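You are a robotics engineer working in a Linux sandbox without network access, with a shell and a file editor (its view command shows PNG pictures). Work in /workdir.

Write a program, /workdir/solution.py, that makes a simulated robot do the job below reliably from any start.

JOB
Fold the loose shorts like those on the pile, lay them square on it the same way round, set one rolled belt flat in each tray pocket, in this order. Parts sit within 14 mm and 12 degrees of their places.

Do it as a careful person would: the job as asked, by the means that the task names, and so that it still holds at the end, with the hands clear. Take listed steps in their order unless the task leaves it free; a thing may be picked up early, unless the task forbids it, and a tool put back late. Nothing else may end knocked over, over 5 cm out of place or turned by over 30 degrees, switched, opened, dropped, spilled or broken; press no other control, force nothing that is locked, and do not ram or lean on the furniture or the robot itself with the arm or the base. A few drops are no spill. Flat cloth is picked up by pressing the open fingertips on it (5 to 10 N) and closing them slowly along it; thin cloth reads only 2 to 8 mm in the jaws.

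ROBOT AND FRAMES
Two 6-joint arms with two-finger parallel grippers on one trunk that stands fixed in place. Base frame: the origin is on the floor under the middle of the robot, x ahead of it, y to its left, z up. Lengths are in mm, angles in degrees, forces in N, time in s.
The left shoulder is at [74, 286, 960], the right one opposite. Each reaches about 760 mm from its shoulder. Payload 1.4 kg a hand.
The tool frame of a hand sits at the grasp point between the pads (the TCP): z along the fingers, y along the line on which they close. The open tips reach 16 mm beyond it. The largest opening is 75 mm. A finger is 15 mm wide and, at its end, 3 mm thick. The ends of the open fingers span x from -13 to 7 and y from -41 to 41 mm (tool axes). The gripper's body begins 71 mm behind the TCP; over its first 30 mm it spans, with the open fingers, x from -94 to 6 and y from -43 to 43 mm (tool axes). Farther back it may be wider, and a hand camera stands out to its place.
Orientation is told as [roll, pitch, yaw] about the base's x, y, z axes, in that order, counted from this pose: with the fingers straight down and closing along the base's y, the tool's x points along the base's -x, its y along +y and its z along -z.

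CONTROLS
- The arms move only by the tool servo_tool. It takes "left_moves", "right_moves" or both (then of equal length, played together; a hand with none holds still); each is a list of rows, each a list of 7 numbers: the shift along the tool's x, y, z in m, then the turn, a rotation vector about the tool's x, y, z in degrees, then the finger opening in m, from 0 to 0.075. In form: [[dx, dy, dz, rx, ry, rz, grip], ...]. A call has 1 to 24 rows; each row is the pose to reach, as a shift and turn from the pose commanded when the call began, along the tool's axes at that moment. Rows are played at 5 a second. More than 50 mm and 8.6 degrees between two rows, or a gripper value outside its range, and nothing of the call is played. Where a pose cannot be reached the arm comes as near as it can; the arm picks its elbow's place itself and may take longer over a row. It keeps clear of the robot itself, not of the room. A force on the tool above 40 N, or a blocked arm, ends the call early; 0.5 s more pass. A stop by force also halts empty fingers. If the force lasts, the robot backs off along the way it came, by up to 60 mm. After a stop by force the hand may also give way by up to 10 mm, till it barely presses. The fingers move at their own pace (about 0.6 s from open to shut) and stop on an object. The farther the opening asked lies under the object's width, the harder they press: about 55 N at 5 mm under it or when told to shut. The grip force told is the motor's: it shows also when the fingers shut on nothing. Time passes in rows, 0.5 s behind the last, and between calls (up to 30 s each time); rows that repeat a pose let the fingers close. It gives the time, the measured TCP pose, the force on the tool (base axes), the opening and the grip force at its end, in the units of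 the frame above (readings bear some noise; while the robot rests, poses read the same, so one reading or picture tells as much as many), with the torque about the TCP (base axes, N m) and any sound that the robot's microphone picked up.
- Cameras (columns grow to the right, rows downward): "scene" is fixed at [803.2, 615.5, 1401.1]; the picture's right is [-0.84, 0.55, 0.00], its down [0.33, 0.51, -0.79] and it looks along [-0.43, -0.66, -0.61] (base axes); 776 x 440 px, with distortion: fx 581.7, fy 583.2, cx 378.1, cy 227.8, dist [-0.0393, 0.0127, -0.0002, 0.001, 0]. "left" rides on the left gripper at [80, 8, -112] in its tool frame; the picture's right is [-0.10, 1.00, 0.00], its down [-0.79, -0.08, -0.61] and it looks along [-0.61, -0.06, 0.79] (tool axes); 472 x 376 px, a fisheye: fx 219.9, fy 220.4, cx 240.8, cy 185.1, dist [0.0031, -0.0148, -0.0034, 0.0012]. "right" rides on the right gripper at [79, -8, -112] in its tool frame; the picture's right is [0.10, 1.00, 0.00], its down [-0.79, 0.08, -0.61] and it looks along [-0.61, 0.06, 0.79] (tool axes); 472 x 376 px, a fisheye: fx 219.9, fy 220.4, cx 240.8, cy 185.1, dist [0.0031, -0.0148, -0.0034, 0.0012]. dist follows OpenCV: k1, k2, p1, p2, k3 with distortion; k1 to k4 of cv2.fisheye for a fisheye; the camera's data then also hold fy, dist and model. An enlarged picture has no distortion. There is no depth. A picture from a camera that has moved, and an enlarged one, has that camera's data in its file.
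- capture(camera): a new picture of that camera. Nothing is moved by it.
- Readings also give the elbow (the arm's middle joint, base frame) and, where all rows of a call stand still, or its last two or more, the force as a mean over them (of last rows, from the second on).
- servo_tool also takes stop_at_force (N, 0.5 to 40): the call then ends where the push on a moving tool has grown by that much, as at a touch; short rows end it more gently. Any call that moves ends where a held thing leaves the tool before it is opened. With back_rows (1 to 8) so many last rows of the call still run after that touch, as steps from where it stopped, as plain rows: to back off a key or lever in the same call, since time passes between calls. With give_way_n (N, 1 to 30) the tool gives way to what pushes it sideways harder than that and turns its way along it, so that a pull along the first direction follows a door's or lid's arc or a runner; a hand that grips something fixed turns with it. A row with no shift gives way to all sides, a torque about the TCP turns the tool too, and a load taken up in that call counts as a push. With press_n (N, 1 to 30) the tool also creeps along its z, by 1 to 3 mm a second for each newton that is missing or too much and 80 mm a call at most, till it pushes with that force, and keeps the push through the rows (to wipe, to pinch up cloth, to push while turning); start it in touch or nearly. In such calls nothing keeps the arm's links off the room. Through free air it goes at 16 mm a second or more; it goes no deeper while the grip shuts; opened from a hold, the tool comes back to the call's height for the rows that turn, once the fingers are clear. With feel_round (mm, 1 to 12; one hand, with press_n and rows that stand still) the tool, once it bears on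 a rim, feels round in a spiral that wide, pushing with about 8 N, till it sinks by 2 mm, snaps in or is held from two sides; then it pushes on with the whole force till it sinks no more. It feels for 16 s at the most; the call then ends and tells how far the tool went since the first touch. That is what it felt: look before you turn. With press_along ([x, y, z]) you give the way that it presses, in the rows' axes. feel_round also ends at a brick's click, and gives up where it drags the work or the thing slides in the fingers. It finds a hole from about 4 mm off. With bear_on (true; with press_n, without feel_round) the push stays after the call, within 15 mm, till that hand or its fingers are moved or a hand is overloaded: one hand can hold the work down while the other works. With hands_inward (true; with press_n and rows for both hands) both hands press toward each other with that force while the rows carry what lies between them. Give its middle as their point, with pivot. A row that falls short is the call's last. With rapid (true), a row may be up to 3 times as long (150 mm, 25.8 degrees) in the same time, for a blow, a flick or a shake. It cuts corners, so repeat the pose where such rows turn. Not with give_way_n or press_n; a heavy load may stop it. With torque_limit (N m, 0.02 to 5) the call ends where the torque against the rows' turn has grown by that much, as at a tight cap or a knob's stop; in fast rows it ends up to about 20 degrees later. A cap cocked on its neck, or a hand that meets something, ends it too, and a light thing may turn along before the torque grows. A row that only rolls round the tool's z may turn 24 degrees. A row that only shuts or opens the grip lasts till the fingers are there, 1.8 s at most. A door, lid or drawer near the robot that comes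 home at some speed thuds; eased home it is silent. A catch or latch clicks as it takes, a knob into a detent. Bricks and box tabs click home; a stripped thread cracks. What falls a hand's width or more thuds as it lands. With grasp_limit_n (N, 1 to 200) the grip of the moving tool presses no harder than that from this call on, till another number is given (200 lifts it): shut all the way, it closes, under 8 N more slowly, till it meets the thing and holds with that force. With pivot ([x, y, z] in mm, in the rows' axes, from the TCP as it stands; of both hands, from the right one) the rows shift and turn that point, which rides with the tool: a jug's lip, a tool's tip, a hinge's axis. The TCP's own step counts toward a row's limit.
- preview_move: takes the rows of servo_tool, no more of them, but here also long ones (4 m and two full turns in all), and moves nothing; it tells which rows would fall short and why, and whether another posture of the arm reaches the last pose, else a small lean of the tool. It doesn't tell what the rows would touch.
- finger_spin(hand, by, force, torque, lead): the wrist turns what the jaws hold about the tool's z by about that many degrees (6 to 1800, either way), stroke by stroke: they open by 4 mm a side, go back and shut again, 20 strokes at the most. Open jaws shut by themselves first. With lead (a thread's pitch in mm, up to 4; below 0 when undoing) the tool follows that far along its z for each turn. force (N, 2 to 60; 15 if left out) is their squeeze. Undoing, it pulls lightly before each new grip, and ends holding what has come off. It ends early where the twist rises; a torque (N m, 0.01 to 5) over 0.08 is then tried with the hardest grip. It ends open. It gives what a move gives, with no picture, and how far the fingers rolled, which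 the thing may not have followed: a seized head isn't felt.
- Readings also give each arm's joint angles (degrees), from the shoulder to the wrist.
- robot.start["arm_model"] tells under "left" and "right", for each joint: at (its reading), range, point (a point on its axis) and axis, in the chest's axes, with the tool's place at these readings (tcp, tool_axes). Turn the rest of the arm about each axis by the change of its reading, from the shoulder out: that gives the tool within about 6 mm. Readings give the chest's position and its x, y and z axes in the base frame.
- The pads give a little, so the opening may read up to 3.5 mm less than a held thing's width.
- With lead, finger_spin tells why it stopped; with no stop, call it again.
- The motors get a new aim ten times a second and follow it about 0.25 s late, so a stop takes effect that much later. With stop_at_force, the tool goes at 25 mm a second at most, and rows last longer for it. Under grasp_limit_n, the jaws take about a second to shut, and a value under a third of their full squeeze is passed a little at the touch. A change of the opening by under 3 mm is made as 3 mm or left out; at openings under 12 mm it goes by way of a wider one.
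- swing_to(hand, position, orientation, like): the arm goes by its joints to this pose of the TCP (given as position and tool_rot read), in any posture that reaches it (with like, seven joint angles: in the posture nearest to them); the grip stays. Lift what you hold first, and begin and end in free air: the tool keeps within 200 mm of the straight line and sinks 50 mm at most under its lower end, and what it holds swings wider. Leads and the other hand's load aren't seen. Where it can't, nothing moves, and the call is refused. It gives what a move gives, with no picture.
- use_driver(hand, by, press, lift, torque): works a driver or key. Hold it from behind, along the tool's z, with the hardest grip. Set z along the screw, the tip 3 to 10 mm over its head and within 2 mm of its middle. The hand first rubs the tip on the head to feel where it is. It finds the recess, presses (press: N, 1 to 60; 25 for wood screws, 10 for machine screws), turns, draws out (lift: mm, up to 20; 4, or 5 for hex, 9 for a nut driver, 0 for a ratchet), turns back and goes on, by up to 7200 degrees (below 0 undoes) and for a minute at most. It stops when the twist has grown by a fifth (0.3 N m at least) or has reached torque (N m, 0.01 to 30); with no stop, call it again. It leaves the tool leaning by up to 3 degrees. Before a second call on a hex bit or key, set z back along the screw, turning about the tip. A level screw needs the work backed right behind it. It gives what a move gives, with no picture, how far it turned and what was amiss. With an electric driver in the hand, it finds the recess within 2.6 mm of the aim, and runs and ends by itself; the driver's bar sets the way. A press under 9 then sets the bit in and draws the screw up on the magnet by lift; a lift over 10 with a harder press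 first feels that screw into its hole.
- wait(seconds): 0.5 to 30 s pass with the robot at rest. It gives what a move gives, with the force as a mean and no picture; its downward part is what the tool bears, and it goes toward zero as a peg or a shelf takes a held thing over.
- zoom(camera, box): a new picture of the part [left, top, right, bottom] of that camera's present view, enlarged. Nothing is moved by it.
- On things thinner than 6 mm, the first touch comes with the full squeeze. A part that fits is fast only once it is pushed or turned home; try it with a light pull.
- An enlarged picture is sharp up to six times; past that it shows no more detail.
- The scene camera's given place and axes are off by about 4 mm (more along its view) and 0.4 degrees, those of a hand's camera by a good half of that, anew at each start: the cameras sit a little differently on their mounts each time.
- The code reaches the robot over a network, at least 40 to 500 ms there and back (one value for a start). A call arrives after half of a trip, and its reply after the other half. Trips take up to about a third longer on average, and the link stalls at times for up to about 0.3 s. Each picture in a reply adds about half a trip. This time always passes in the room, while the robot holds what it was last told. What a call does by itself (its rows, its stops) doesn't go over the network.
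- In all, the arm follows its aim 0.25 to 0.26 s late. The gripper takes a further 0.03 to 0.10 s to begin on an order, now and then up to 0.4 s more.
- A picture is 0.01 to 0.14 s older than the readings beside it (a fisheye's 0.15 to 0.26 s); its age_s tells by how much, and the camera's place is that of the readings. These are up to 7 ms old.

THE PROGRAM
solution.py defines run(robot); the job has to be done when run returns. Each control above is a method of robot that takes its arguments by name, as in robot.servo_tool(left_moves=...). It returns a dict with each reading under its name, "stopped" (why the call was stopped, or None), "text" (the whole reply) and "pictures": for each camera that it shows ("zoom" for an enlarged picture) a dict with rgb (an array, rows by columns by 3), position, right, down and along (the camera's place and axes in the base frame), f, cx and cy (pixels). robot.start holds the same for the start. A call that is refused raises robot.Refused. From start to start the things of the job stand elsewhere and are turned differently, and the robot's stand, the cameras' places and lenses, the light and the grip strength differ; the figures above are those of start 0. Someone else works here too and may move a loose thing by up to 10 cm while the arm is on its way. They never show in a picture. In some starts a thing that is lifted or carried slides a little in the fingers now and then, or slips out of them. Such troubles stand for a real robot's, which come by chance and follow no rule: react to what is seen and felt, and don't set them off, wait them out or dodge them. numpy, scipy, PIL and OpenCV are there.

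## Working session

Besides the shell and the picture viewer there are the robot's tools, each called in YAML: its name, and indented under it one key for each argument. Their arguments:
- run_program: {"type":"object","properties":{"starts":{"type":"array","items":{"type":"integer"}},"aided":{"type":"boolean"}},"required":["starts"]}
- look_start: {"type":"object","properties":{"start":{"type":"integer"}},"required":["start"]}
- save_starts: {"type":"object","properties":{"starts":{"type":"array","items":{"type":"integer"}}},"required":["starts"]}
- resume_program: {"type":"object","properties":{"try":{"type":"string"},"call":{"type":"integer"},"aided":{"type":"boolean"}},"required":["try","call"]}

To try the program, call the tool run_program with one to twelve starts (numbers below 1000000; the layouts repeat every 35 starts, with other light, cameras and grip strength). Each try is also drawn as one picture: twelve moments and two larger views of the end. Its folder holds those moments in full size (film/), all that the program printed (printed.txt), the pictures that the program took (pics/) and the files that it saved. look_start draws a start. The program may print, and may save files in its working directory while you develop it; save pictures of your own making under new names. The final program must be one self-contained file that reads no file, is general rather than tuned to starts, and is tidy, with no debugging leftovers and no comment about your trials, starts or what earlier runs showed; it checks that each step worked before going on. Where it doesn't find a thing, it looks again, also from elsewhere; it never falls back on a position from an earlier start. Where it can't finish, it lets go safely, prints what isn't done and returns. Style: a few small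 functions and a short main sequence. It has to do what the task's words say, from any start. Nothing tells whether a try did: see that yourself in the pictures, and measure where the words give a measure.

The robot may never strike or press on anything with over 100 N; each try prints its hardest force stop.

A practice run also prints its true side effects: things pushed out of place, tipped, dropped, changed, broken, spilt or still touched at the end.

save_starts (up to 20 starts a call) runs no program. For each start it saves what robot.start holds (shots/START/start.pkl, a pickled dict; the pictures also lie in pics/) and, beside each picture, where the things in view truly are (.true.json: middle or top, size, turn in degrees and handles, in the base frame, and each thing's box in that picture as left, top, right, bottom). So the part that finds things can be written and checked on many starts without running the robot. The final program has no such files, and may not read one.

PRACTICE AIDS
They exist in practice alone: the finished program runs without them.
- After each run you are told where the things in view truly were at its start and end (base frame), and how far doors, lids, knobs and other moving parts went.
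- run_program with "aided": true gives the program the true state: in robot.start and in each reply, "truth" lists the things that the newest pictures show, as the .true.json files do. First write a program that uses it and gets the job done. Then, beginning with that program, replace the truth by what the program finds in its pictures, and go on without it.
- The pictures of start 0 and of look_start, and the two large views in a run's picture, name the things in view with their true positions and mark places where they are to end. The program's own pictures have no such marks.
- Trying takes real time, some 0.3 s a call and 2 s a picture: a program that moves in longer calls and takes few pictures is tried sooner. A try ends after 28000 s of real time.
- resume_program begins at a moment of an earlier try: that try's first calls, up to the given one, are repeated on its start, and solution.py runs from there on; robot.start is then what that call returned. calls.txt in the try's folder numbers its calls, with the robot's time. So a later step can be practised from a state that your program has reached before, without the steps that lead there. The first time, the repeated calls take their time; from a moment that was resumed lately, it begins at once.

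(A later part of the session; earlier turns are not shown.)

```bash
cd /workdir; cat src/d_cloth.py
```

```text
# ---------------------------------------------------------------- cloth in pictures

SIGHT = np.array([-0.61, 0.0, 0.79])  # where a hand's camera looks, in the tool frame
WAIST = 364  # between the hands when they hold the waist's corners
PILE_TOP = TABLE + 32
SKEW = 6


def overlook(rig, hand, point, distance):
    """A picture of a point from as nearly straight above as the arm gets."""
    for tilt in range(0, 75, 5):
        rotation = tool(hand.bearing(point), tilt, 105 * hand.side)
        ray = spin(28 * np.cross(UP, rotation @ SIGHT) / np.hypot(*(rotation @ SIGHT)[:2])) @ rotation @ SIGHT
        pose = point - distance * ray - rotation @ CAMERA, rotation
        if hand.shortfall(*pose) < 3 and hand.posture(*pose)[2] > 42:
            break
    rig.move({hand: (at(hand.goal[0], max(hand.goal[0][2], 930)), None, 0)})
    rig.swing(hand, hand.posture(*pose))
    rig.move({hand: pose})
    return rig.look(hand)


def pieces(mask):
    """Outlines of the pieces of cloth in a mask, from right to left."""
    count, labels = cv2.connectedComponents(opened(mask, 20).astype(np.uint8))
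    gaps = np.array([BENCH.clearance(labels != i) for i in range(1, count)])
    masks = [mask & (gap == gaps.min(0)) & (gap < 60) for gap in gaps]
    found = [BENCH.points(outline) for own in masks for outline in outlines(own, 5000)]
    return sorted(found, key=lambda outline: outline[:, 1].mean())


def middle_of(outline):
    moments = cv2.moments(outline.astype(np.float32))
    return at(np.array([moments['m10'], moments['m01']]) / moments['m00'])


def corner(outline, heading):
    """The point of an outline that lies farthest along a heading."""
    return at(outline[(outline @ way(heading)[:2]).argmax()])


def rim(outline, point, heading):
    """Where the line from a point along a heading leaves the outline."""
    along, across = ((outline - point[:2]) @ turn('z', heading)[:2, :2]).T
    return at(point) + along[abs(across) < abs(across).min() + 5].max() * way(heading)


def crotch_of(outline):
    """The bottom of the outline's deepest notch."""
    cells = BENCH.cells(outline)
    notches = cv2.convexityDefects(cells, cv2.convexHull(cells, returnPoints=False))[:, 0]
    return at(outline[notches[notches[:, 3].argmax(), 2]])


def gap_at(outline, point, heading):
    """Middle and width of the gap between the legs at the point."""
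    along, across = ((outline - point[:2]) @ turn('z', heading)[:2, :2]).T
    near = across[abs(along) < 4]
    left, right = near[near > 0].min(initial=100), near[near < 0].max(initial=-100)
    return at(point) + (left + right) / 2 * way(heading + 90), left - right


def outline_in(world, views, middle, z):
    """The outline of the cloth that the views show about the middle."""
    mask = (vote(views, z, is_cloth) > 0.5) & (~world.pile_area | (apart(middle, world.pile) < 100))
    found = [BENCH.points(outline) for outline in outlines(mask, 1500)]
    if not found:
        raise Trouble('the shorts were lost from sight')
    return min(found, key=lambda outline: apart(middle_of(outline), middle))


def sight_shorts(rig, world, middle, z=TABLE + 4):
    """The outline of the shorts lying about the middle, seen from both hands."""
    rig.move({hand: (at((350, middle[1] + 190 * hand.side), 1010), tool(0, 5), 0) for hand in rig.hands}, hold=1)
    return outline_in(world, [rig.look(hand) for hand in rig.hands], middle, z)


def find_loose_corner(rig, world):
    """The other corner of the waist, and the heading from there to the corner that the left hand holds."""
    held = rig.left.pose()[0]
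    rig.move({rig.right: (at(held + [-280, -220, 0], 1000), tool(0, 5), 0)}, hold=1)
    outline = outline_in(world, [rig.look(rig.right)], held - [300, 0, 0], TABLE + 5)
    tip = corner(outline[np.linalg.norm(outline - held[:2], axis=1) < 385], -115)
    return tip, heading_of(held - tip)


def find_cloth(rig, world):
    """Find the heap and, to its left, the pile."""
    rig.rest(*rig.hands)
    views = [rig.look()] + [peek(rig, rig.left, at((470, y)), 330) for y in (150, 480, 800)]
    found = pieces(vote(views, TABLE + 20, is_cloth) > 0.6)
    if len(found) < 2:
        raise Trouble('the shorts and the pile were not both found')
    world.heap, world.pile = middle_of(found[0]), middle_of(found[-1])
    world.pile_area = BENCH.clearance(~BENCH.fill(found[-1])) < 8


def peeping_corner(outline):
    """The tip of a flat corner that peeps out beside a flap on a heap's far side, and its seam's heading; or None."""
    cells, middle, corners = BENCH.cells(outline), middle_of(outline), []
    for *ends, bottom, depth in cv2.convexityDefects(cells, cv2.convexHull(cells, returnPoints=False))[:, 0]:
        flap, tip = sorted(outline[ends], key=lambda end: end[1])
        if depth * BENCH.cell / 256 > 9 and abs(heading_of(tip - middle[:2])) < 55 and apart(tip, outline[bottom]) < 30:
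            corners.append((apart(tip, outline[bottom]), at(tip), (heading_of(flap - tip) + 196) % 360))
    return min(corners, key=lambda found: found[0])[1:] if corners else None


def find_tab(rig, world):
    """The corner of the waist that shows in the heap, and the heading of its side seam."""
    rig.rest(rig.left)
    tabs = []
    for offset in ((100, 20, 0), (120, 45, 0), (120, -10, 0), (80, 40, 0), (140, 20, 0)):
        view = overlook(rig, rig.left, world.heap + offset, 300)
        tab = peeping_corner(outline_in(world, [view], world.heap, TABLE + 3))
        for other in tabs if tab else []:
            if apart(tab[0], other[0]) < 5:
                return (tab[0] + other[0]) / 2, (tab[1] + other[1]) / 2
        tabs += [tab] if tab else []
    raise Trouble('no corner of the waist shows')


# ---------------------------------------------------------------- handling cloth

def holds(hand):
    return 1 < hand.width < 15


def shut(rig, targets, **how):
    """Shut the fingers; cloth that shifts between them may end the first call early."""
    return rig.move(targets, **how) or rig.move(targets, **how)


def pinch(rig, hand, point, rotation, opening):
    """Press the open fingertips on flat cloth and shut them slowly. Tells whether they hold it."""
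    position, _ = tips_at(at(point, TABLE + 1), rotation)
    rig.move({hand: (position + 150 * UP, rotation, opening)}, load=0)
    if lower(rig, hand, (position, rotation)) and rig.move({hand: (position - 4 * UP, None)}, rows=7, push=7):
        shut(rig, {hand: (None, None, 0)}, rows=7, hold=2, push=7)
    rig.move({hand: (position + 15 * UP, None)}, rows=4)
    hand.trim = np.zeros(3)
    return holds(hand)


def reaching(hand, point, heading):
    """The most upright tool, closing across the heading, that reaches a point on the table."""
    rotations = [tool(heading, tilt) for tilt in range(6, 48, 2)]
    beyond = point + 8 * way(hand.bearing(point))
    return next((rotation for rotation in rotations if hand.shortfall(*tips_at(beyond, rotation)) < 1), rotations[-1])


def leaning(hand, point, heading, least):
    """The pose at the point with jaws that close across the heading, leaned outward as far as the reach needs."""
    outward = way(hand.bearing(point))
    poses = [tips_at(point, spin(np.cross(outward, UP) * lean) @ tool(heading, 0)) for lean in range(least, 86, 5)]
    return next((pose for pose in poses if hand.shortfall(pose[0] + 12 * outward, pose[1]) < 1), poses[-1])


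def lean_on(heading, side, bank, tilt):
    """Jaws that close across the heading, banked toward its left (side 1) or right and tilted along it."""
    return turn('z', heading) @ turn('x', side * bank) @ tool(0, tilt)


def scoop(rig, edges, opening, depth, push=1):
    """Slide each hand's lower finger under an edge, given as (point, rotation), and grip all layers."""
    def poses(inside, height, width):
        targets = {}
        for hand, (point, rotation) in edges.items():
            down = -np.sign(rotation[2, 1]) * rotation[:, 1]
            inward = -at(down, 0) / np.hypot(*down[:2])
            tip = TIP * rotation[:, 2] + (width / 2 + 2) * down - 4 * abs(rotation[2, 0]) * UP
            targets[hand] = at(point, TABLE + height) + inside * inward - tip, rotation, width
        return targets

    ready = rig.move(poses(-22, 90, opening), load=0) and rig.move(poses(-22, 25, opening), hold=1)
    if ready:
        rig.settle(*edges)
    if (ready and rig.move(poses(-22, 0, opening), rows=5, hold=1, push=push)
            and rig.move(poses(depth, 0, opening), rows=8, hold=1, push=push)):
        shut(rig, poses(depth, 2, 0), rows=4, hold=2, push=1)
    rig.move(poses(depth - 10, 20, 0), rows=3)
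    for hand in edges:
        hand.trim = np.zeros(3)
    return all(2.4 < hand.width < 20 for hand in edges)


# ---------------------------------------------------------------- spreading and folding

def hang_up(rig, world):
    """The left hand lifts the shorts by a corner of the waist, so that they fall open."""
    left = rig.left
    tip, seam = find_tab(rig, world)
    point = tip + 10 * way(seam) + 7 * way(seam + 90)
    if not pinch(rig, left, point, tool(seam - 90, left.tilt_for(point, 16) + 4), 36):
        raise Trouble('no tab')
    y = np.clip(world.waist[1] + 100, 90, 170)
    rig.move({left: (at(tip, 850), tool(seam - 90, 40))}, step=25, load=1)
    rig.move({left: [((520, (tip[1] + y) / 2, 1100), tool(-15, 70, -45)), ((450, y, 1420), tool(-15, 105, -50))]},
             hold=2, load=3.5)
    if not holds(left):
        raise Trouble('slipped')


def draw_out(rig, world):
    """The left hand draws the hanging shorts forward along the table, the waist's edge on their right."""
    left, y = rig.left, np.clip(world.waist[1] + 100, 90, 170)
    end = np.array([700, y, 775])
    rig.move({left: [((330, y, 1290), tool(-15, 85, -55)), ((330, y, 1130), tool(-15, 55, -60))]}, step=30, load=2.5)
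    rig.move({left: [((520, y, 880), tool(-15, 40, -60)), (end, tool(-15, left.tilt_for(end), -60))]}, step=30, load=0.5)


def catch_corner(rig, world):
    """The right hand pinches the other corner of the waist."""
    right = rig.right
    tip, edge = find_loose_corner(rig, world)
    point = tip + 9 * way(edge) + 10 * way(edge + 95)
    if not pinch(rig, right, point, tool(edge, right.tilt_for(point, 26) + 4), 36):
        raise Trouble('no corner')


def lay_out(rig, world):
    """Both hands lift the shorts by the waist, draw them forward over the table's edge and let go."""
    far, y = world.waist[:2]

    def poses(hand, stations):
        path = []
        for x, z, tilt in stations:
            point = np.array([x, y + hand.side * WAIST / 2, z])
            heading = np.clip(hand.bearing(point), -45, 55)
            path.append((point, tool(heading, max(tilt, hand.tilt_for(point) - 3), max(-90, heading - 90))))
        return path

    back = [(430, 1000, 45), (300, 1225, 62), (215, 1215, 60)]
    forth = [(215, 1180, 57), (far - 260, 990, 35), (far - 30, 790, 35), (far, 762, 35)]
    rig.move({hand: poses(hand, back) for hand in rig.hands}, step=30, hold=3, load=1.8)
    rig.move({hand: poses(hand, forth) for hand in rig.hands}, step=30, hold=1, load=0)
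    held = all(map(holds, rig.hands))
    rig.move({hand: (None, None, 25) for hand in rig.hands}, hold=1)
    rig.move({hand: (hand.goal[0] + [5, -4 * hand.side, 90], None) for hand in rig.hands})
    return held


def find_spine(rig, world):
    """Where to pinch the waist's middle and the two inseams, a little right of the line between them."""
    outline = sight_shorts(rig, world, world.waist - [230, 0, 0])
    crotch, hips = crotch_of(outline), world.waist - [70, 0, 0]
    middle = (rim(outline, hips, 90) + rim(outline, hips, -90)) / 2
    heading = heading_of(middle - crotch)
    gaps = [gap_at(outline, crotch - s * way(heading), heading) for s in range(30, 125, 5)]
    nearest = max(world.edge + 25, 325, middle[1] + 140)
    gap = [gaps[0][0], *(point for point, width in gaps if width < 58 and point[0] > nearest)][-1]
    heading = heading_of(middle - gap)
    rig.rest(rig.right)
    top = rim(outline_in(world, [overlook(rig, rig.left, hips, 300)], hips, TABLE + 4), middle, heading)
    rig.rest(rig.left)
    return top - 24 * way(heading) - 9 * way(heading + 90), gap, heading


def take_spine(rig, world):
    """The right hand draws the legs together and pinches both inseams; the left one pinches the waist's middle."""
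    left, right = rig.hands
    top, gap, heading = find_spine(rig, world)
    rotation = reaching(right, gap, heading)
    pinch(rig, right, gap, rotation, 75)
    for _ in range(3):
        rig.move({right: (None, None, 30)}, hold=1)
        if pinch(rig, right, gap - 7 * way(heading + 90), rotation, 72) and right.width > 2.5:
            break
    else:
        raise Trouble('the inseams could not be pinched')
    rig.move({right: leaning(right, at(gap, TABLE + 22), heading, 50)})
    if not pinch(rig, left, top, reaching(left, top, heading), 65):
        raise Trouble('the waist could not be pinched')
    world.spine = top, gap


def fold_along(rig, world):
    """Lift the shorts by their middle line, so that the halves hang together, and draw them onto the table."""
    span, heading = apart(*world.spine) - 4, 18
    end = at((335 + span * way(heading)[0], world.waist[1] + 205))

    def ends(top_short, top_z, gap_short, gap_z):
        return (at(end + top_short * way(heading - 100), top_z),
                at(end - span * way(heading) + gap_short * way(heading - 90), gap_z))

    def paths(stations):
        lines = [(top, (gap - top) * span / np.linalg.norm(gap - top)) for top, gap in stations]
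        return {rig.left: [leaning(rig.left, top, heading_of(-line), 25) for top, line in lines],
                rig.right: [leaning(rig.right, top + line, heading_of(-line), 45) for top, line in lines]}

    up = [[at(point, 830) for point in world.spine], ends(250, 960, 290, 980), ends(305, 1020, 385, 1070)]
    down = [ends(300, 960, 375, 1025), ends(280, 920, 320, 965), ends(135, 800, 140, 810),
            ends(70, 768, 70, 770), ends(0, 758, 0, 758)]
    up, down = paths(up), paths(down)
    rig.move(up, step=30, hold=4, load=1.8)
    rig.move(down, step=25, hold=1, load=0)
    held = all(map(holds, rig.hands))
    rig.move({hand: (None, None, 25) for hand in rig.hands}, hold=1)
    rig.move({hand: (hand.goal[0] + [0, 20 * hand.side, 165 + 35 * hand.side], None) for hand in rig.hands})
    world.half = end, heading
    if not held:
        raise Trouble('the shorts slipped out of the fingers')


def fold_across(rig, world):
    """Both hands lift the halved shorts by their middle and lay them down again, the waist on top."""
    top, heading = world.half
    station = top - 110 * way(heading + 90) - 226 * way(heading)
    heading -= SKEW
    rig.rest(rig.right)
    outline = sight_shorts(rig, world, station, TABLE + 6)
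    edges = {hand: (rim(outline, station, heading + 90 * hand.side), lean_on(heading - yaw, -hand.side, 57, 0))
             for hand, yaw in zip(rig.hands, (0, 12))}
    if not scoop(rig, edges, 45, 18):
        raise Trouble('the halved shorts could not be taken up')
    half = apart(*(hand.goal[0] for hand in rig.hands)) / 2 - 2
    end = at((390, np.clip(world.pile[1] - 540, world.waist[1] - 30, 150) if world.waist[1] < 180 else 150), 0)

    def poses(hand, stations):
        return [(end + [x, (half + out) * hand.side, z], lean_on(hand.side * yaw, -hand.side, bank, tilt))
                for x, out, z, bank, yaw, tilt in stations]

    up = [(100, 0, 900, 65, 15, 0), (230, 0, 1020, 75, 30, 0), (290, 0, 1030, 80, 35, 0)]
    down = [(280, 0, 990, 80, 35, 0), (230, 0, 950, 75, 25, 0), (75, 0, 800, 60, 5, 15),
            (35, 0, 775, 55, 0, 20), (0, 0, 770, 55, 0, 20)]
    away = [(-5, 53, 795, 55, 0, 20), (-5, 73, 850, 55, 0, 20), (-5, 73, 930, 30, 0, 10)]
    rig.move({hand: (hand.goal[0] + 110 * UP, None) for hand in rig.hands}, step=30, load=1)
    rig.move({hand: poses(hand, up) for hand in rig.hands}, step=30, hold=3, load=1.8)
    rig.move({hand: poses(hand, down) for hand in rig.hands}, step=25, hold=1, load=0)
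    rig.move({hand: (None, None, 20) for hand in rig.hands}, hold=1)
    rig.move({hand: poses(hand, away) for hand in rig.hands})
    world.packet = at(end + [110, -15, 0])
```

```bash
cd /workdir; cat src/e_pile.py; echo ------; cat dev.py; echo ------; cat x9.py; echo -----; cat mk.py; echo ----; cat off.py; echo ----; cat lg.sh
```

```text
# ---------------------------------------------------------------- onto the pile

TRAIL = 220  # from the held corner to the point of a towed packet that never slides sideways


def lie_of(outline):
    """Middle, heading and size of folded shorts that have their folds toward the robot and on the left."""
    middle, heading = middle_of(outline), 0
    for side in (90, 180, 90, 180):
        slants = []
        for side in (heading + 90, heading + 180):
            first, last = (rim(outline, middle + s * way(side + 90), side) for s in (-85, 85))
            slants.append(wrap(heading_of(last - first) - side - 90))
        heading += np.mean(slants)
    axes = turn('z', heading)[:2, :2]
    low, high = (outline @ axes).min(0), (outline @ axes).max(0)
    return at(axes @ (low + high) / 2), heading, high - low


def folded_outline(rig, world, middle, z):
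    """The outline of folded shorts, seen from above by the left hand."""
    sideways = way(rig.left.bearing(middle) + 90)
    views = [overlook(rig, rig.left, at(middle + s * sideways, z), 350) for s in (-80, 80)]
    return outline_in(world, views, middle, z)


def trail(path, heading):
    """The headings that a towed packet takes along the path of its held corner."""
    headings = [heading]
    for step in np.diff(path, axis=0):
        share = np.degrees(np.hypot(*step) / TRAIL)
        middle = headings[-1] + share / 2 * np.sin(np.radians(heading_of(step) - headings[-1]))
        headings.append(headings[-1] + share * np.sin(np.radians(heading_of(step) - middle)))
    return np.array(headings)


def plan_tow(hand, start, heading, goal, final):
    """A path for the held corner, with the headings, that brings the packet to the goal at the final heading."""
    shares = np.linspace(0, 1, 25)

    def path(knots):
        return CubicSpline(shares[::6], [start[:2], *knots.reshape(4, 2)])(shares)

    def misses(knots):
        points = path(knots)
        headings, steps = trail(points, heading), np.diff(points, axis=0).T
        steering, lengths = wrap(heading_of(steps) - headings[:-1]), np.hypot(*steps)
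        middle_miss = points[-1] - goal[:2] - 180 * (way(headings[-1]) - way(final))[:2]
        return np.r_[middle_miss, 3 * (headings[-1] - final), (0.01 + 0.03 * shares[1:] ** 2) * steering,
                     0.5 * np.maximum(abs(steering) - 60, 0), 0.03 * lengths, 0.2 * np.diff(lengths),
                     2 * np.maximum(np.hypot(*(points - hand.base[:2]).T) - 748, 0)]

    lead = apart(start, goal) / 3 * way(final)[:2]
    guess = [start[:2] + (goal[:2] - start[:2]) * s - 4 * s * (1 - s) * lead for s in (0.25, 0.5, 0.75, 1)]
    points = path(least_squares(misses, np.ravel(guess), max_nfev=60).x)
    return points, trail(points, heading)


def flat_grip(hand, point, heading):
    """The pose with flat jaws at the point, the fingers as near to the heading as the reach allows."""
    radius, bearing = hand.radius(point), hand.bearing(point)
    swing = np.interp(radius, [480, 600, 700, 750], [60, 45, 25, 8])
    bank = np.interp(radius, [340, 480, 600, 700, 750], [35, 50, 62, 70, 76])
    rotation = lean_on(bearing + np.clip(heading - bearing, -swing, 26) + 90, -1, bank, 0)
    return point - 10 * rotation[:, 2], rotation


def packet_turn(rig, world, expected, point, pull):
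    return expected


def stack(rig, world):
    """The left hand tows the folded shorts onto the pile by their near left corner."""
    hand = rig.left
    rig.rest(rig.right)
    place, facing, _ = lie_of(folded_outline(rig, world, world.pile, PILE_TOP - 8))
    outline = folded_outline(rig, world, world.packet, TABLE + 14)
    middle, heading, size = lie_of(outline)
    for inset in range(45, 95, 5):
        edge = rim(outline, middle + (size[1] / 2 - inset) * way(heading + 90), heading + 180)
        goal = place + turn('z', facing - heading) @ (edge + 12 * way(heading) - middle)
        if hand.radius(goal) < 740:
            break
    rotation = flat_grip(hand, edge, heading + 35)[1]
    rig.swing(hand, hand.posture(at(edge, 930), rotation))
    if not scoop(rig, {hand: (edge, rotation)}, 70, 8, push=0):
        raise Trouble('the folded shorts could not be taken up')
    pull, fingers = heading + heading_of((-88, 150 - inset)), heading_of(rotation[:, 2])
    point, turned = edge + 12 * way(heading), 0
    packet_turn(rig, world, 0, point, pull)
    for rest in (430, 280, 160, 60, 0):
        points, headings = plan_tow(hand, point, pull + turned, goal, pull + facing - heading)
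        left = np.r_[np.cumsum(np.hypot(*np.diff(points, axis=0).T)[::-1])[::-1], 0]
        leg = [i for i in range(1, len(points)) if left[i] >= rest]
        if leg:
            leg = leg[::-int(np.ceil(24 / left[-2]))][::-1]
            path = [flat_grip(hand, at(points[i], np.interp(left[i], [0, 80], [PILE_TOP + 26, PILE_TOP + 38])),
                              fingers + headings[i] - pull) for i in leg]
            rig.move({hand: path}, step=45, hold=1, load=0.7)
            rig.settle(hand, within=4 if rest else 2)
            point = at(points[leg[-1]])
            turned = packet_turn(rig, world, headings[leg[-1]] - pull, point, pull)
    rig.move({hand: (hand.goal[0] - 6 * UP, None)}, load=0)
    rig.move({hand: (None, None, 28)}, rows=2, hold=1)
    clear = hand.goal[0] - 45 * hand.goal[1][:, 2] - 25 * way(facing)
    rig.move({hand: [(clear, None), (clear + 80 * UP, None)]})
    hand.trim = np.zeros(3)
    rig.rest(rig.right)
    return lie_of(folded_outline(rig, world, world.pile, PILE_TOP))
------


# ======== development wrapper
import pickle,time,traceback
np.set_printoptions(precision=1,suppress=True,linewidth=200)
import builtins
def print(*a): builtins.print(*a,file=open('out.txt','a'),flush=True)
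LOG=[];STATES=[];NOW={'t':0};T0=time.time()
_call,_look=Rig.call,Rig.look
def call(s,control,**a):
    r=_call(s,control,**a);NOW['t']=r.get('time_s',NOW['t']);NOW['r']=r
    ex=[l[:170] for l in r['text'].split('\n') if l and not l.startswith(('left_','right_','chest','time_s','left joints','right joints','truth','stops so far','hardest','stopped in'))] if control in('servo_tool','swing_to') else []
    if ex or r.get('stopped'): print('   !!',NOW['t'],control,r.get('stopped'),ex)
    return r
def look(s,hand=None,box=None):
    v=_look(s,hand,box);r=NOW['r'];pic=dict(r['pictures']['zoom' if box else v.name])
    import sys;f=sys._getframe(1);tag=f.f_code.co_name+'<'+f.f_back.f_code.co_name
    e=dict(pic=pic,cam=v.name,q=v.q,opening=v.opening,truth=r.get('truth'),t=NOW['t'],tag=tag,cal=(s.left.errors,s.right.errors,s.mounts,s.wood),pose={h.name:h.pose() for h in s.hands})
    pic['rgb']=cv2.imencode('.png',pic['rgb'])[1]
    LOG.append(e);open('log.pkl','ab').write(pickle.dumps(e));v.truth=r.get('truth');v.index=len(LOG)-1
    return v
Rig.call,Rig.look=call,look
def say(rig,tag,*hs):
    for h in hs or rig.hands:
        p,R=h.pose();print(f"{tag} t={NOW['t']} {h.name[0]} p={p} e={p-h.goal[0]} re={twist(R@h.goal[1].T)} w={h.width} q={h.q.astype(int)}")
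def mark(rig,world,name):
    st=dict(hands=[h.__dict__ for h in rig.hands],mounts=rig.mounts,wood=rig.wood,scores=rig.scores,world=world.__dict__)
    STATES.append((name,NOW['t'],pickle.dumps(st)));pickle.dump(STATES,open('states.pkl','wb'));print('==',name,'t',NOW['t'],'real',int(time.time()-T0))
def restore(robot):
    import zlib,base64
    st=pickle.loads(zlib.decompress(base64.b64decode(STATE[min(STATE,key=lambda t:abs(t-robot.start['time_s']))])));rig=Rig.__new__(Rig);rig.robot=robot;rig.mounts=st['mounts'];rig.wood=st['wood'];rig.scores=st['scores']
    rig.left,rig.right=rig.hands=tuple(Hand.__new__(Hand) for _ in 'lr')
    for h,d in zip(rig.hands,st['hands']): h.__dict__=d
    world=World();world.__dict__.update(st['world']);return rig,world
def steps(robot,*fs):
    rig,world=restore(robot) if STATE else (Rig(robot),World())
    names=[f.__name__ for f in fs]
    try:
        for f in fs[names.index(FROM) if FROM in names else 0:]:
            mark(rig,world,f.__name__);f(rig,world)
        mark(rig,world,'end')
    except Exception: print(traceback.format_exc()[-1500:]);builtins.print(traceback.format_exc()[-150:])
    rig.look()
def traced(name,after=None):
    f=globals()[name]
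    def g(*a,**k):
        r=f(*a,**k)
        short=lambda x: x.name if isinstance(x,Hand) else '' if isinstance(x,(Rig,World,View)) else 'R' if getattr(x,'shape',0)==(3,3) else '..' if getattr(x,'size',0)>24 else '('+' '.join(map(short,x))+')' if isinstance(x,(tuple,list)) else '{'+' '.join(short(k)+':'+short(v) for k,v in x.items())+'}' if isinstance(x,dict) else f'{x:.1f}' if isinstance(x,float) else str(x)
        print(f"{NOW['t']:.0f} {name}",short(a),'->',short(r))
        if after: after(*a)
        return r
    globals()[name]=g
def scene(rig,p,size):
    "enlarged scene picture round a point"
    v=View(rig,None,SCENE[0]);c=v.pixels(np.array(p,float));r=size/2*v.focus[0]/np.linalg.norm(v.eye-p);H,W=v.rgb.shape[:2]
    return rig.look(None,[int(max(0,c[0]-r*1.3)),int(max(0,c[1]-r*.8)),int(min(W,c[0]+r*1.3)),int(min(H,c[1]+r*.8))])
SCENE=[]
_steps=steps
def steps(robot,*fs):
    SCENE.append(robot.capture(camera='scene')['pictures']['scene']);_steps(robot,*fs)
def cloth_truth(*vs):
    for v in vs:
        for t in v.truth or []:
            if 'own_corners' in t: return np.array(t['own_corners'])
def widths(rig,*a): print('      w',rig.left.width,rig.right.width)
------
for n in 'lie_of find_spine'.split(): traced(n)
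for n in 'pinch scoop'.split(): traced(n,widths)
REF={}
def shorts_truth(*vs):
    for v in vs:
        for t in v.truth or []:
            if 'own_corners' in t: return t
def packet_turn(rig,world,expected,point,pull):
    g=rig.left.pose()[0]+10*rig.left.pose()[1][:,2];vs=[rig.look(rig.left)]
    if rig.left.bearing(g)>15:
        p=at((400,np.clip(world.pile[1]-640,-130,170)),1130)
        R=next(R for R in (tool(heading_of(world.pile-p)-8,t) for t in range(30,91,6)) if rig.right.shortfall(p,R)<8)
        rig.move({rig.right:(p,R)},hold=1);vs.append(rig.look(rig.right))
    try: vs.append(scene(rig,g+[90,-130,-40],520))
    except Exception: pass
    t=shorts_truth(*vs);P=np.array(t['own_corners']+[t['neck']])@[1,1j,0]
    REF.setdefault('P',P);REF.setdefault('T',(point-TRAIL*way(pull))@[1,1j,0]);REF.setdefault('g',point@[1,1j,0])
    Q=REF['P'];r=((P-P.mean())*(Q-Q.mean()).conj()).sum();r/=abs(r);T=(REF['T']-Q.mean())*r+P.mean()
    a=wrap(np.degrees(np.angle(point@[1,1j,0]-T))-pull);slip=(point@[1,1j,0]-P.mean())/r+Q.mean()-REF['g']
    print('turn',round(expected,1),round(a,1),'rigid',round(np.degrees(np.angle(r)),1),'rms',round(abs((P-P.mean())/r-Q+Q.mean()).mean()),'grip',g,'off',np.round(slip),'w',rig.left.width);say(rig,'',rig.left)
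    return a
def see(name,where):
    def f(rig,world):
        p,h=where(world);t=shorts_truth(scene(rig,p,600))
        if t: print(name,((np.array(t['own_corners']+[t['centre']])-t['neck'])@turn('z',h)).astype(int).tolist(),t['neck'],t['lies_open'],t['top_z'],((np.array(t['corners'])-t['neck'])@turn('z',h))[:,:2].astype(int).tolist())
    f.__name__=name;f.__code__=f.__code__.replace(co_name=name);return f
def ending(rig,world):
    v=rig.look(rig.left);rig.rest(rig.left)
    try: scene(rig,world.pile,480)
    except Exception: pass
    for t in v.truth:
        if 'shorts' in t['name']: print({k:t[k] for k in t if k!='box'})
def run(robot): steps(robot,survey,find_cloth,clear_table,hang_up,draw_out,catch_corner,lay_out,see('flat',lambda w:(w.waist-[230,0,0],0)),take_spine,fold_along,see('half',lambda w:(w.half[0]-[180,180,0],18)),fold_across,see('folded',lambda w:(w.packet,0)),stack,ending,fill_tray)
-----
#!/usr/bin/env python3
# mk.py exp.py [runs stage [from]]
import sys,glob,pickle,zlib,base64
st={};fr=None
if len(sys.argv)>2:
    for name in sys.argv[2].split(','):
        R=[r for r in glob.glob(f'runs/{name}*') if r.endswith(name) or '_' not in name][0];calls=[l.split() for l in open(R+'/calls.txt')];fr=sys.argv[3]
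        S=[s for s in pickle.load(open(R+'/states.pkl','rb')) if s[0]==fr][-1];st[S[1]]=base64.b64encode(zlib.compress(S[2])).decode()
        print(R,'call',max([int(l[0]) for l in calls if float(l[1])<=S[1]+0.05]),'t',S[1])
    if len(sys.argv)>4: fr=sys.argv[4]
src='\n\n'.join(open(f).read() for f in sorted(glob.glob('src/[a-z]_*.py')))
open('solution.py','w').write(src if sys.argv[1]=='final' else src+open('dev.py').read()+f'STATE={st!r}\nFROM={fr!r}\n'+open(sys.argv[1]).read())
----
# offline helpers
import glob,pickle,json,sys,numpy as np,cv2
from mont import mont
np.set_printoptions(precision=2,suppress=True,linewidth=200)
exec(''.join(open(f).read()+'\n\n' for f in sorted(glob.glob('/workdir/src/[a-y]_*.py'))))
class Fake:
    class Refused(Exception): pass
    def __init__(s,start): s.start=start
def start(s):
    d=pickle.load(open(f'/workdir/shots/{s}/start.pkl','rb'));rig=Rig(Fake(d));V={}
    for h in (rig.left,rig.right,None):
        n=h.name if h else 'scene';V[n]=View(rig,h,d['pictures'][n]);rig.wood[n]=V[n].wood_colour()
    return rig,V
def entries(R):
    L=[];f=open(R+'/log.pkl','rb')
    while True:
        try: L.append(pickle.load(f))
        except Exception: return L
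def replay(run,s,raw=False):
    R=glob.glob(f'/workdir/runs/{run}*_start{s}')[0];L=entries(R)
    d=pickle.load(open(f'/workdir/shots/{s%35}/start.pkl','rb'));rig=Rig(Fake(d));V=[]
    try:
        st=pickle.loads(pickle.load(open(R+'/states.pkl','rb'))[0][2])
        for h,dd in zip(rig.hands,st['hands']): h.__dict__.update(dd)
    except Exception as e: print(e)
    for e in L:
        h={'left':rig.left,'right':rig.right,'scene':None}[e['cam']];e['pic']['rgb']=cv2.imdecode(e['pic']['rgb'],1)
        if not raw: rig.left.errors,rig.right.errors,rig.mounts,_=e['cal']
        rig.wood=e['cal'][3]
        if h: h.q,h.width=e['q'],e['opening']
        v=View(rig,h,e['pic']);v.truth=e['truth'];v.e=e;V.append(v)
    return rig,V
def truths(V,name): return np.array(list({tuple(t['centre']) for v in V for t in v.truth or [] if t['name']==name}))
def dry(hand,path,step=30):
    "worst shortfall, worst joint step and postures along a path of poses"
    pts=[(np.array(p,float),r,0,0) for p,r in path];q=hand.posture(*pts[0][:2]);worst=jump=0;qs=[q.astype(int).tolist()]
    for a,b in zip(pts,pts[1:]):
        n=int(np.ceil(max(1,np.linalg.norm(b[0]-a[0])/step,np.linalg.norm(twist(a[1].T@b[1]))/7.8)))
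        for i in range(n):
            p,r,*_=between(a,b,(i+1)/n);q2=hand.solve(p,r,q);P=hand.forward(q2)[0]
            worst=max(worst,np.linalg.norm(P[:3,3]-p)+np.linalg.norm(twist(r@P[:3,:3].T)));jump=max(jump,abs(q2-q).max());q=q2
        qs.append(q.astype(int).tolist())
    return int(worst),int(jump),qs
----
#!/bin/bash
# lg.sh run from-stage starts...
r=$1;f=$2;shift;shift
for s in "$@"; do echo "=== $s"; sed -n "/== $f/,\$p" runs/${r}_start$s/out.txt | grep -v '^  File\|^    [a-z~^ ]*[a-z~^(]\{3\}\|^ t=\|^Trace\|^== \(flat\|half\|folded\|ending\)' | sed 's/ hand out of reach, approached as far as the arm can//; s/ 740\. *\]/]/g; s/; the commanded pose is now the measured one//; s/servo_tool//' | tr -d "'" | cut -c1-${W:-190} | sed -z 's/\n      w/ w/g'; done
```

```bash
cd /workdir; cat pv.py; echo ----; cat ev.py; echo ----; cat ov.py; echo ---; ./lg.sh 077 take_spine 5 9 14 13 2 18 | cut -c1-200; nproc
```

```text
# pv.py run start first [cols] [scale]: logged pictures in order
from off import *
run=sys.argv[1];ims=[];lab=[]
for s in map(int,sys.argv[2].split(',')):
    rig,V=replay(run,s);sel=sys.argv[3]
    W=[V[int(i)] for i in sel.split(',')] if sel[-1].isdigit() else [v for v in V if any(t in v.name+':'+v.e['tag'] for t in sel.split(','))]
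    for v in W:
        im=(255*(v.rgb[...,::-1]/255.)**.75).astype(np.uint8).copy()
        for t in v.truth or []:
            for k,q in enumerate(t.get('own_corners',[])): cv2.circle(im,tuple(map(int,v.pixels(q))),4,[(0,0,255),(0,255,0),(0,255,255),(255,0,255)][k],-1)
        k=min(560/im.shape[1],380/im.shape[0]);ims.append(cv2.resize(im,None,fx=k,fy=k,interpolation=cv2.INTER_AREA));lab.append(f'{s} {V.index(v)} {v.e["tag"]}')
mont(ims,'v/a.png',int(sys.argv[4]) if len(sys.argv)>4 else 3,float(sys.argv[5]) if len(sys.argv)>5 else .8,lab)
----
# ev.py run starts: ortho views of the packet before the tow, and on the pile
from ov import *
ims=[];lab=[]
for s in map(int,sys.argv[2].split(',')):
    rig,V=replay(sys.argv[1],s);O=[v for v in V if 'folded_outline' in v.e['tag']]
    for k,z in ((0,768),(2,754),(len(O)-2,782))[:len(O)//2]:
        vs=O[k:k+2];T=[t for v in (vs if k==2 else O[:2]) for t in v.truth or [] if ('own_corners' in t if k==2 else t['name'].startswith('folded') and t['centre'][2]>760)]
        c=np.array(T[0]['centre']) if T else vs[0].eye;ims.append(ortho(vs,(c[0]-200,c[0]+200,c[1]-210,c[1]+210),1.25,z,50,c[:2],k>0));lab.append(f'{s} {k}')
    while len(ims)%3: ims.append(ims[-1]*0);lab.append('')
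mont(ims,'v/a.png',6,.85,lab)
----
from off import *
def ortho(vs,box,cell,z=745,grid=50,org=(0,0),pts=True):
    G=Grid(box[:2],box[2:],cell);acc=np.zeros((*G.x.shape,3));W=np.full(G.x.shape,1e-30)
    for v in vs:
        px=v.pixels(np.dstack([G.x,G.y,0*G.x+z])).astype(np.float32)
        im=cv2.remap(v.rgb[...,::-1].copy(),px,None,cv2.INTER_CUBIC)/np.exp(v.rig.wood[v.name][::-1])*[150,180,205]
        w=v.clear(px)*(500/np.hypot(np.hypot(G.x-v.eye[0],G.y-v.eye[1]),v.eye[2]-z))**16;acc+=im*w[...,None];W+=w
    im=np.clip(255*(np.maximum(acc/W[...,None],0)/255)**.7,0,255).astype(np.uint8)
    if grid:
        for x in np.arange(-1500,1500,grid):
            for y in np.arange(-1500,1500,grid): cv2.circle(im,tuple(map(int,G.cells(np.array([x+org[0],y+org[1]])))),2 if x==y==0 else 1,(255,255,255) if x%100==0==y%100 else (0,0,0),-1)
    for v in vs[-1:] if pts else []:
        for t in v.truth or []:
            for k,q in enumerate(t.get('own_corners',[])): cv2.circle(im,tuple(map(int,G.cells(np.array(q)))),2,[(0,0,255),(0,255,0),(0,255,255),(255,0,255)][k],-1)
    return im[::-1,::-1].copy()
---
=== 5
== take_spine t 325.0 real 597
344 find_spine ( ) -> ([678.5 -11. ] [327.1 -14. ] 2.0)
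365 pinch ( right [327.1 -14. ] R 75) -> False w 0.0 0.0
387 pinch ( right [327.3 -21. ] R 72) -> True w 0.0 3.9
409 pinch ( left [678.5 -11. ] R 65) -> True w 4.7 3.9
== fold_along t 408.6 real 874
half [[-450, -184, 16], [-447, -232, 4], [-21, -164, 4], [-44, -116, -9], [-236, -98, -1]] [700.0, 213.0, 750.0] 0.47 798.0 [[0, 10], [-451, 26], [-444, -244], [-15, -171]]
== fold_across t 425.3 real 950
   !! 444.9  stopped in row 8 (right hand): the force on the tool passed its limit at 40 N (the readings are from after the stop) []
447 scoop ( {left:([456.2 163.6] R) right:([511.2 -95.3] R)} 45 18) -> False w 3.1 1.8
<run_path>.Trouble: the halved shorts could not be taken up

=== 9
== take_spine t 327.6 real 580
342 find_spine ( ) -> ([698.3 111.4] [326. 113.] 1.1)
363 pinch ( right [326. 113.] R 75) -> True w 0.0 2.0
379 pinch ( right [326.2 106. ] R 72) -> True w 0.0 4.0
397 pinch ( left [698.3 111.4] R 65) -> True w 4.8 4.0
== fold_along t 397.4 real 809
half [[-446, -163, -10], [-482, -217, 2], [-11, -167, 8], [-32, -113, -7], [-236, -96, -2]] [707.0, 335.0, 751.0] 0.46 774.0 [[3, 8], [-443, 27], [-483, -218], [-12, -174]]
== fold_across t 412.4 real 891
432 scoop ( {left:([473.9 293.6] R) right:([528.4  36.9] R)} 45 18) -> True w 3.5 3.2
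folded [[-54, -230, 21], [-84, -258, -8], [-7, -164, 34], [-7, -136, -7], [-145, -120, 4]] [634.0, 272.0, 749.0] 0.3 787.0 [[2, 8], [-266, -3], [-260, -262], [-76, -266]]
== stack t 449.7 real 1002
460 lie_of (..) -> ([454.6 736.2] -24.1 [277.2 310.7])
468 lie_of (..) -> ([501.1 142.4] 2.3 [278.3 284.5])
482 scoop ( {left:([358.2 233.9] R)} 70 8) -> True w 8.0 20.0
turn 0 0.0 rigid 0.0 rms 0 grip [359.9 232.5 768.5] off 0j w 8.0
turn -39.4 -51.9 rigid -52.9 rms 1 grip [452.1 449.6 811.4] off (-4-1j) w 8.0
turn -52.0 -52.6 rigid -54.2 rms 1 grip [496.  620.5 809. ] off (-5-4j) w 8.0
turn -41.6 -36.6 rigid -36.5 rms 5 grip [466.9 732.2 810.3] off (-7+9j) w 8.0
turn -22.5 -22.1 rigid -22.1 rms 5 grip [386.7 812.7 807.1] off (-16+17j) w 8.0
turn -26.2 -26.1 rigid -23.9 rms 10 grip [380.6 875.7 798.3] off (-12+27j) w 7.8
538 lie_of (..) -> ([455.7 733.2] -21.1 [293.8 334.8])
{name: blue work shorts, centre: [446.0, 749.0, 784.0], corners: [[371.0, 903.0, 777.0], [296.0, 641.0, 777.0], [450.0, 568.0, 779.0], [623.0, 822.0, 776.0]], top_z: 819.0, own_corners: [[48
{name: folded work shorts, centre: [446.0, 727.0, 764.0], size: [317.0, 278.0, 16.0], yaw: -113.0, tilt: 0, foot_top_z: [756.0, 772.0]}
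{name: folded work shorts, centre: [449.0, 731.0, 748.0], size: [317.0, 278.0, 16.0], yaw: -116.0, tilt: 0, foot_top_z: [737.0, 758.0]}
== fill_tray t 542.2 real 1299
   !! 625.8  stopped in row 4 (right hand): the held thing left the tool []
== end t 683.2 real 1410
=== 14
== take_spine t 367.2 real 656
384 find_spine ( ) -> ([696.3 191.3] [343. 193.] 1.2)
407 pinch ( right [343. 193.] R 75) -> True w 0.0 2.2
421 pinch ( right [343.2 186. ] R 72) -> True w 0.0 3.5
445 pinch ( left [696.3 191.3] R 65) -> True w 7.8 3.5
== fold_along t 445.4 real 889
half [[-474, -217, 5], [-469, -229, 25], [-18, -168, -4], [-54, -113, -9], [-237, -103, 0]] [697.0, 422.0, 750.0] 0.46 787.0 [[0, 0], [-442, 32], [-473, -227], [-18, -176]]
== fold_across t 461.2 real 955
484 scoop ( {left:([457.4 366.3] R) right:([510.1 118. ] R)} 45 18) -> True w 3.5 3.1
folded [[-33, -243, 10], [-107, -249, -3], [7, -165, 26], [-45, -152, -1], [-144, -127, 11]] [637.0, 277.0, 744.0] 0.29 787.0 [[0, 0], [-280, -27], [-260, -264], [-38, -250]]
== stack t 503.6 real 1081
516 lie_of (..) -> ([412.  938.6] 6.8 [278.2 316.8])
526 lie_of (..) -> ([499.5 139.1] 2.6 [285.2 286.7])
540 scoop ( {left:([360.  216.1] R)} 70 8) -> True w 4.3 20.2
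turn 0 0.0 rigid 0.0 rms 0 grip [360.6 214.8 766.3] off 0j w 4.3
turn -55.8 -42.2 rigid -39.5 rms 2 grip [628.  757.7 808.1] off (18-3j) w 4.2
turn -24.4 -14.2 rigid -11.7 rms 1 grip [531.4 875.7 810. ] off (19-6j) w 4.2
turn 2.8 2.2 rigid 3.1 rms 1 grip [411.1 908.9 812.4] off (-3+8j) w 4.2
turn 3.8 3.7 rigid 7.2 rms 4 grip [329.5 970.3 806.4] off (-3+23j) w 4.2
turn 4.1 5.6 rigid 12.3 rms 14 grip [ 277.1 1008.   799.8] off (2+37j) w 4.2
616 lie_of (..) -> ([427.3 949.4] 8.7 [325.7 328.9])
{name: blue work shorts, centre: [405.0, 952.0, 785.0], corners: [[528.0, 1098.0, 773.0], [266.0, 1048.0, 775.0], [311.0, 801.0, 783.0], [529.0, 843.0, 771.0]], top_z: 816.0, own_corners: [[
{name: folded work shorts, centre: [413.0, 927.0, 764.0], size: [317.0, 278.0, 16.0], yaw: -82.0, tilt: 0, foot_top_z: [756.0, 772.0]}
{name: folded work shorts, centre: [409.0, 918.0, 748.0], size: [317.0, 278.0, 16.0], yaw: -85.0, tilt: 0, foot_top_z: [737.0, 758.0]}
== fill_tray t 622.0 real 1431
== end t 780.0 real 1527
=== 13
== take_spine t 292.4 real 611
309 find_spine ( ) -> ([684.3 120.1] [330. 122.] 1.1)
   !! 334.1  stopped in row 4 (right hand): the held thing left the tool []
334 pinch ( right [330. 122.] R 75) -> False w 0.0 0.0
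348 pinch ( right [330.1 115. ] R 72) -> True w 0.0 3.5
369 pinch ( left [684.3 120.1] R 65) -> True w 5.2 3.5
== fold_along t 368.7 real 867
half [[-411, -154, -15], [-467, -222, -14], [-15, -183, -12], [-62, -122, -15], [-237, -106, -7]] [692.0, 345.0, 756.0] 0.48 769.0 [[0, 0], [-444, 28], [-475, -234], [-15, -183]]
== fold_across t 384.7 real 943
408 scoop ( {left:([457.7 289.1] R) right:([513.2  28.3] R)} 45 18) -> True w 5.2 2.9
folded [[-122, -50, -36], [-80, -277, -25], [2, -187, -32], [-13, -3, -36], [-120, -80, -22]] [628.0, 256.0, 777.0] 0.36 789.0 [[-262, -3], [-247, -293], [-80, -284], [16, 24]]
== stack t 422.9 real 1045
434 lie_of (..) -> ([623.8 648.5] -1.0 [268.4 300. ])
444 lie_of (..) -> ([500.6 151. ] 10.1 [316.1 362.2])
456 scoop ( {left:([397.1 270.8] R)} 70 8) -> False w 0.0 20.0
<run_path>.Trouble: the folded shorts could not be taken up

=== 2
== take_spine t 339.1 real 598
358 find_spine ( ) -> ([686.4 118.7] [329. 117.] 1.7)
385 pinch ( right [329. 117.] R 75) -> True w 0.0 2.5
405 pinch ( right [329.2 110. ] R 72) -> True w 0.0 4.2
424 pinch ( left [686.4 118.7] R 65) -> True w 7.2 4.2
== fold_along t 424.4 real 857
half [[-457, -157, -10], [-477, -216, 2], [-13, -182, 0], [-57, -137, -10], [-236, -103, -2]] [695.0, 338.0, 751.0] 0.47 775.0 [[0, 0], [-430, 38], [-477, -219], [-13, -182]]
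== fold_across t 445.9 real 939
469 scoop ( {left:([461.4 285.9] R) right:([516.   28.8] R)} 45 18) -> True w 2.5 6.5
folded [[-29, -236, 2], [-74, -281, 4], [3, -184, 16], [-32, -154, -7], [-142, -126, 3]] [636.0, 266.0, 750.0] 0.3 785.0 [[0, 0], [-264, -16], [-243, -286], [-28, -248]]
== stack t 484.8 real 1039
498 lie_of (..) -> ([391.  671.6] 4.7 [276.7 303.5])
509 lie_of (..) -> ([502.3 124. ] 0.3 [267.5 295.4])
   !! 522.7  stopped in row 2 (left hand): the force on the tool passed its limit at 40 N (the readings are from after the stop) []
526 scoop ( {left:([368.  225.9] R)} 70 8) -> True w 6.1 19.9
turn 0 0.0 rigid 0.0 rms 0 grip [367.1 226.  767.1] off 0j w 6.1
turn -47.3 -58.6 rigid -60.3 rms 1 grip [515.  468.  808.5] off (-6-3j) w 5.9
turn -45.9 -40.2 rigid -41.4 rms 2 grip [516.2 634.5 808.3] off (-7+1j) w 5.9
turn -17.0 -16.6 rigid -16.9 rms 2 grip [414.  698.5 809.5] off (-10+10j) w 5.9
turn -0.2 -4.3 rigid -2.4 rms 5 grip [318.6 728.1 809.3] off (-8+22j) w 5.7
turn 3.5 0.9 rigid 1.7 rms 7 grip [258.6 764.5 799.5] off (-13+20j) w 5.7
600 lie_of (..) -> ([392.  658.7] 6.1 [279.3 325.4])
{name: blue work shorts, centre: [376.0, 670.0, 784.0], corners: [[498.0, 810.0, 780.0], [244.0, 782.0, 797.0], [296.0, 501.0, 774.0], [498.0, 547.0, 774.0]], top_z: 819.0, own_corners: [[49
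{name: folded work shorts, centre: [391.0, 665.0, 764.0], size: [317.0, 278.0, 16.0], yaw: -85.0, tilt: 0, foot_top_z: [756.0, 772.0]}
{name: folded work shorts, centre: [385.0, 655.0, 748.0], size: [317.0, 278.0, 16.0], yaw: -87.0, tilt: 0, foot_top_z: [737.0, 758.0]}
== fill_tray t 606.2 real 1427
== end t 767.6 real 1517
=== 18
== take_spine t 320.0 real 619
337 find_spine ( ) -> ([690.1 115.4] [327. 122.] 0.4)
358 pinch ( right [327. 122.] R 75) -> True w 0.0 2.4
374 pinch ( right [327. 115.] R 72) -> True w 0.0 4.3
   !! 391.0  stopped in row 6 (left hand): the held thing left the tool []
395 pinch ( left [690.1 115.4] R 65) -> True w 7.2 4.3
== fold_along t 395.0 real 835
half [[-461, -174, -8], [-451, -225, -8], [-6, -180, 19], [-34, -141, -9], [-231, -110, -1]] [698.0, 343.0, 750.0] 0.46 785.0 [[0, 0], [-422, 24], [-462, -234], [-6, -180]]
== fold_across t 415.3 real 921
439 scoop ( {left:([466.1 289.6] R) right:([524.1  16.9] R)} 45 18) -> True w 3.6 3.8
folded [[-56, -264, 0], [-99, -279, -3], [7, -185, 21], [-10, -151, -5], [-148, -133, 5]] [640.0, 288.0, 746.0] 0.32 776.0 [[0, 0], [-261, 1], [-262, -294], [-58, -276]]
== stack t 453.7 real 1021
465 lie_of (..) -> ([411.1 796.7] 22.8 [274.5 301.9])
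475 lie_of (..) -> ([504. 141.] 0.0 [276. 302.])
   !! 486.6  stopped in row 2 (left hand): the force on the tool passed its limit at 40 N (the readings are from after the stop) []
490 scoop ( {left:([366. 247.] R)} 70 8) -> True w 5.8 19.7
turn 0 0.0 rigid -0.0 rms 0 grip [364.8 244.6 768.2] off 0j w 5.8
turn -55.1 -50.6 rigid -53.4 rms 1 grip [609.  656.1 808.4] off (1-17j) w 5.3
turn -31.4 -19.2 rigid -21.8 rms 1 grip [549.6 802.5 808.9] off (-5-9j) w 5.3
turn 7.8 9.2 rigid 8.7 rms 2 grip [416.3 814.3 811.2] off (-9+7j) w 5.3
turn 22.7 18.7 rigid 21.1 rms 11 grip [312.  814.4 809.6] off (-8+25j) w 5.3
turn 22.1 19.1 rigid 19.9 rms 11 grip [252.5 844.1 799.4] off (-18+27j) w 5.3
557 lie_of (..) -> ([417.9 785. ] 23.0 [276.6 323.7])
{name: blue work shorts, centre: [400.0, 791.0, 782.0], corners: [[486.0, 963.0, 777.0], [244.0, 878.0, 791.0], [359.0, 608.0, 766.0], [540.0, 687.0, 771.0]], top_z: 811.0, own_corners: [[53
{name: folded work shorts, centre: [412.0, 791.0, 764.0], size: [317.0, 278.0, 16.0], yaw: -67.0, tilt: 0, foot_top_z: [756.0, 772.0]}
{name: folded work shorts, centre: [402.0, 792.0, 748.0], size: [317.0, 278.0, 16.0], yaw: -70.0, tilt: 0, foot_top_z: [737.0, 758.0]}
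== fill_tray t 562.4 real 1349
== end t 728.8 real 1463
2
```

```bash
cd /workdir; python3 pv.py 077 5,9,14,13,2,18 'scene<half,scene<folded' 4 0.6 2>&1 | tail -3; ls runs | tail -12
```

```text
075_start30
075_start5
075_start9
076_start14
076_start18
076_start5
077_start13
077_start14
077_start18
077_start2
077_start5
077_start9
```

```bash
cd /workdir; python3 pv.py 077 5,9,14,13,2,18 'scene<half,scene<folded' 4 0.75 2>&1 | tail -3; cp v/a.png v/b.png; python3 ev.py 077 9,14,2,18
```

```text
(no output)
```

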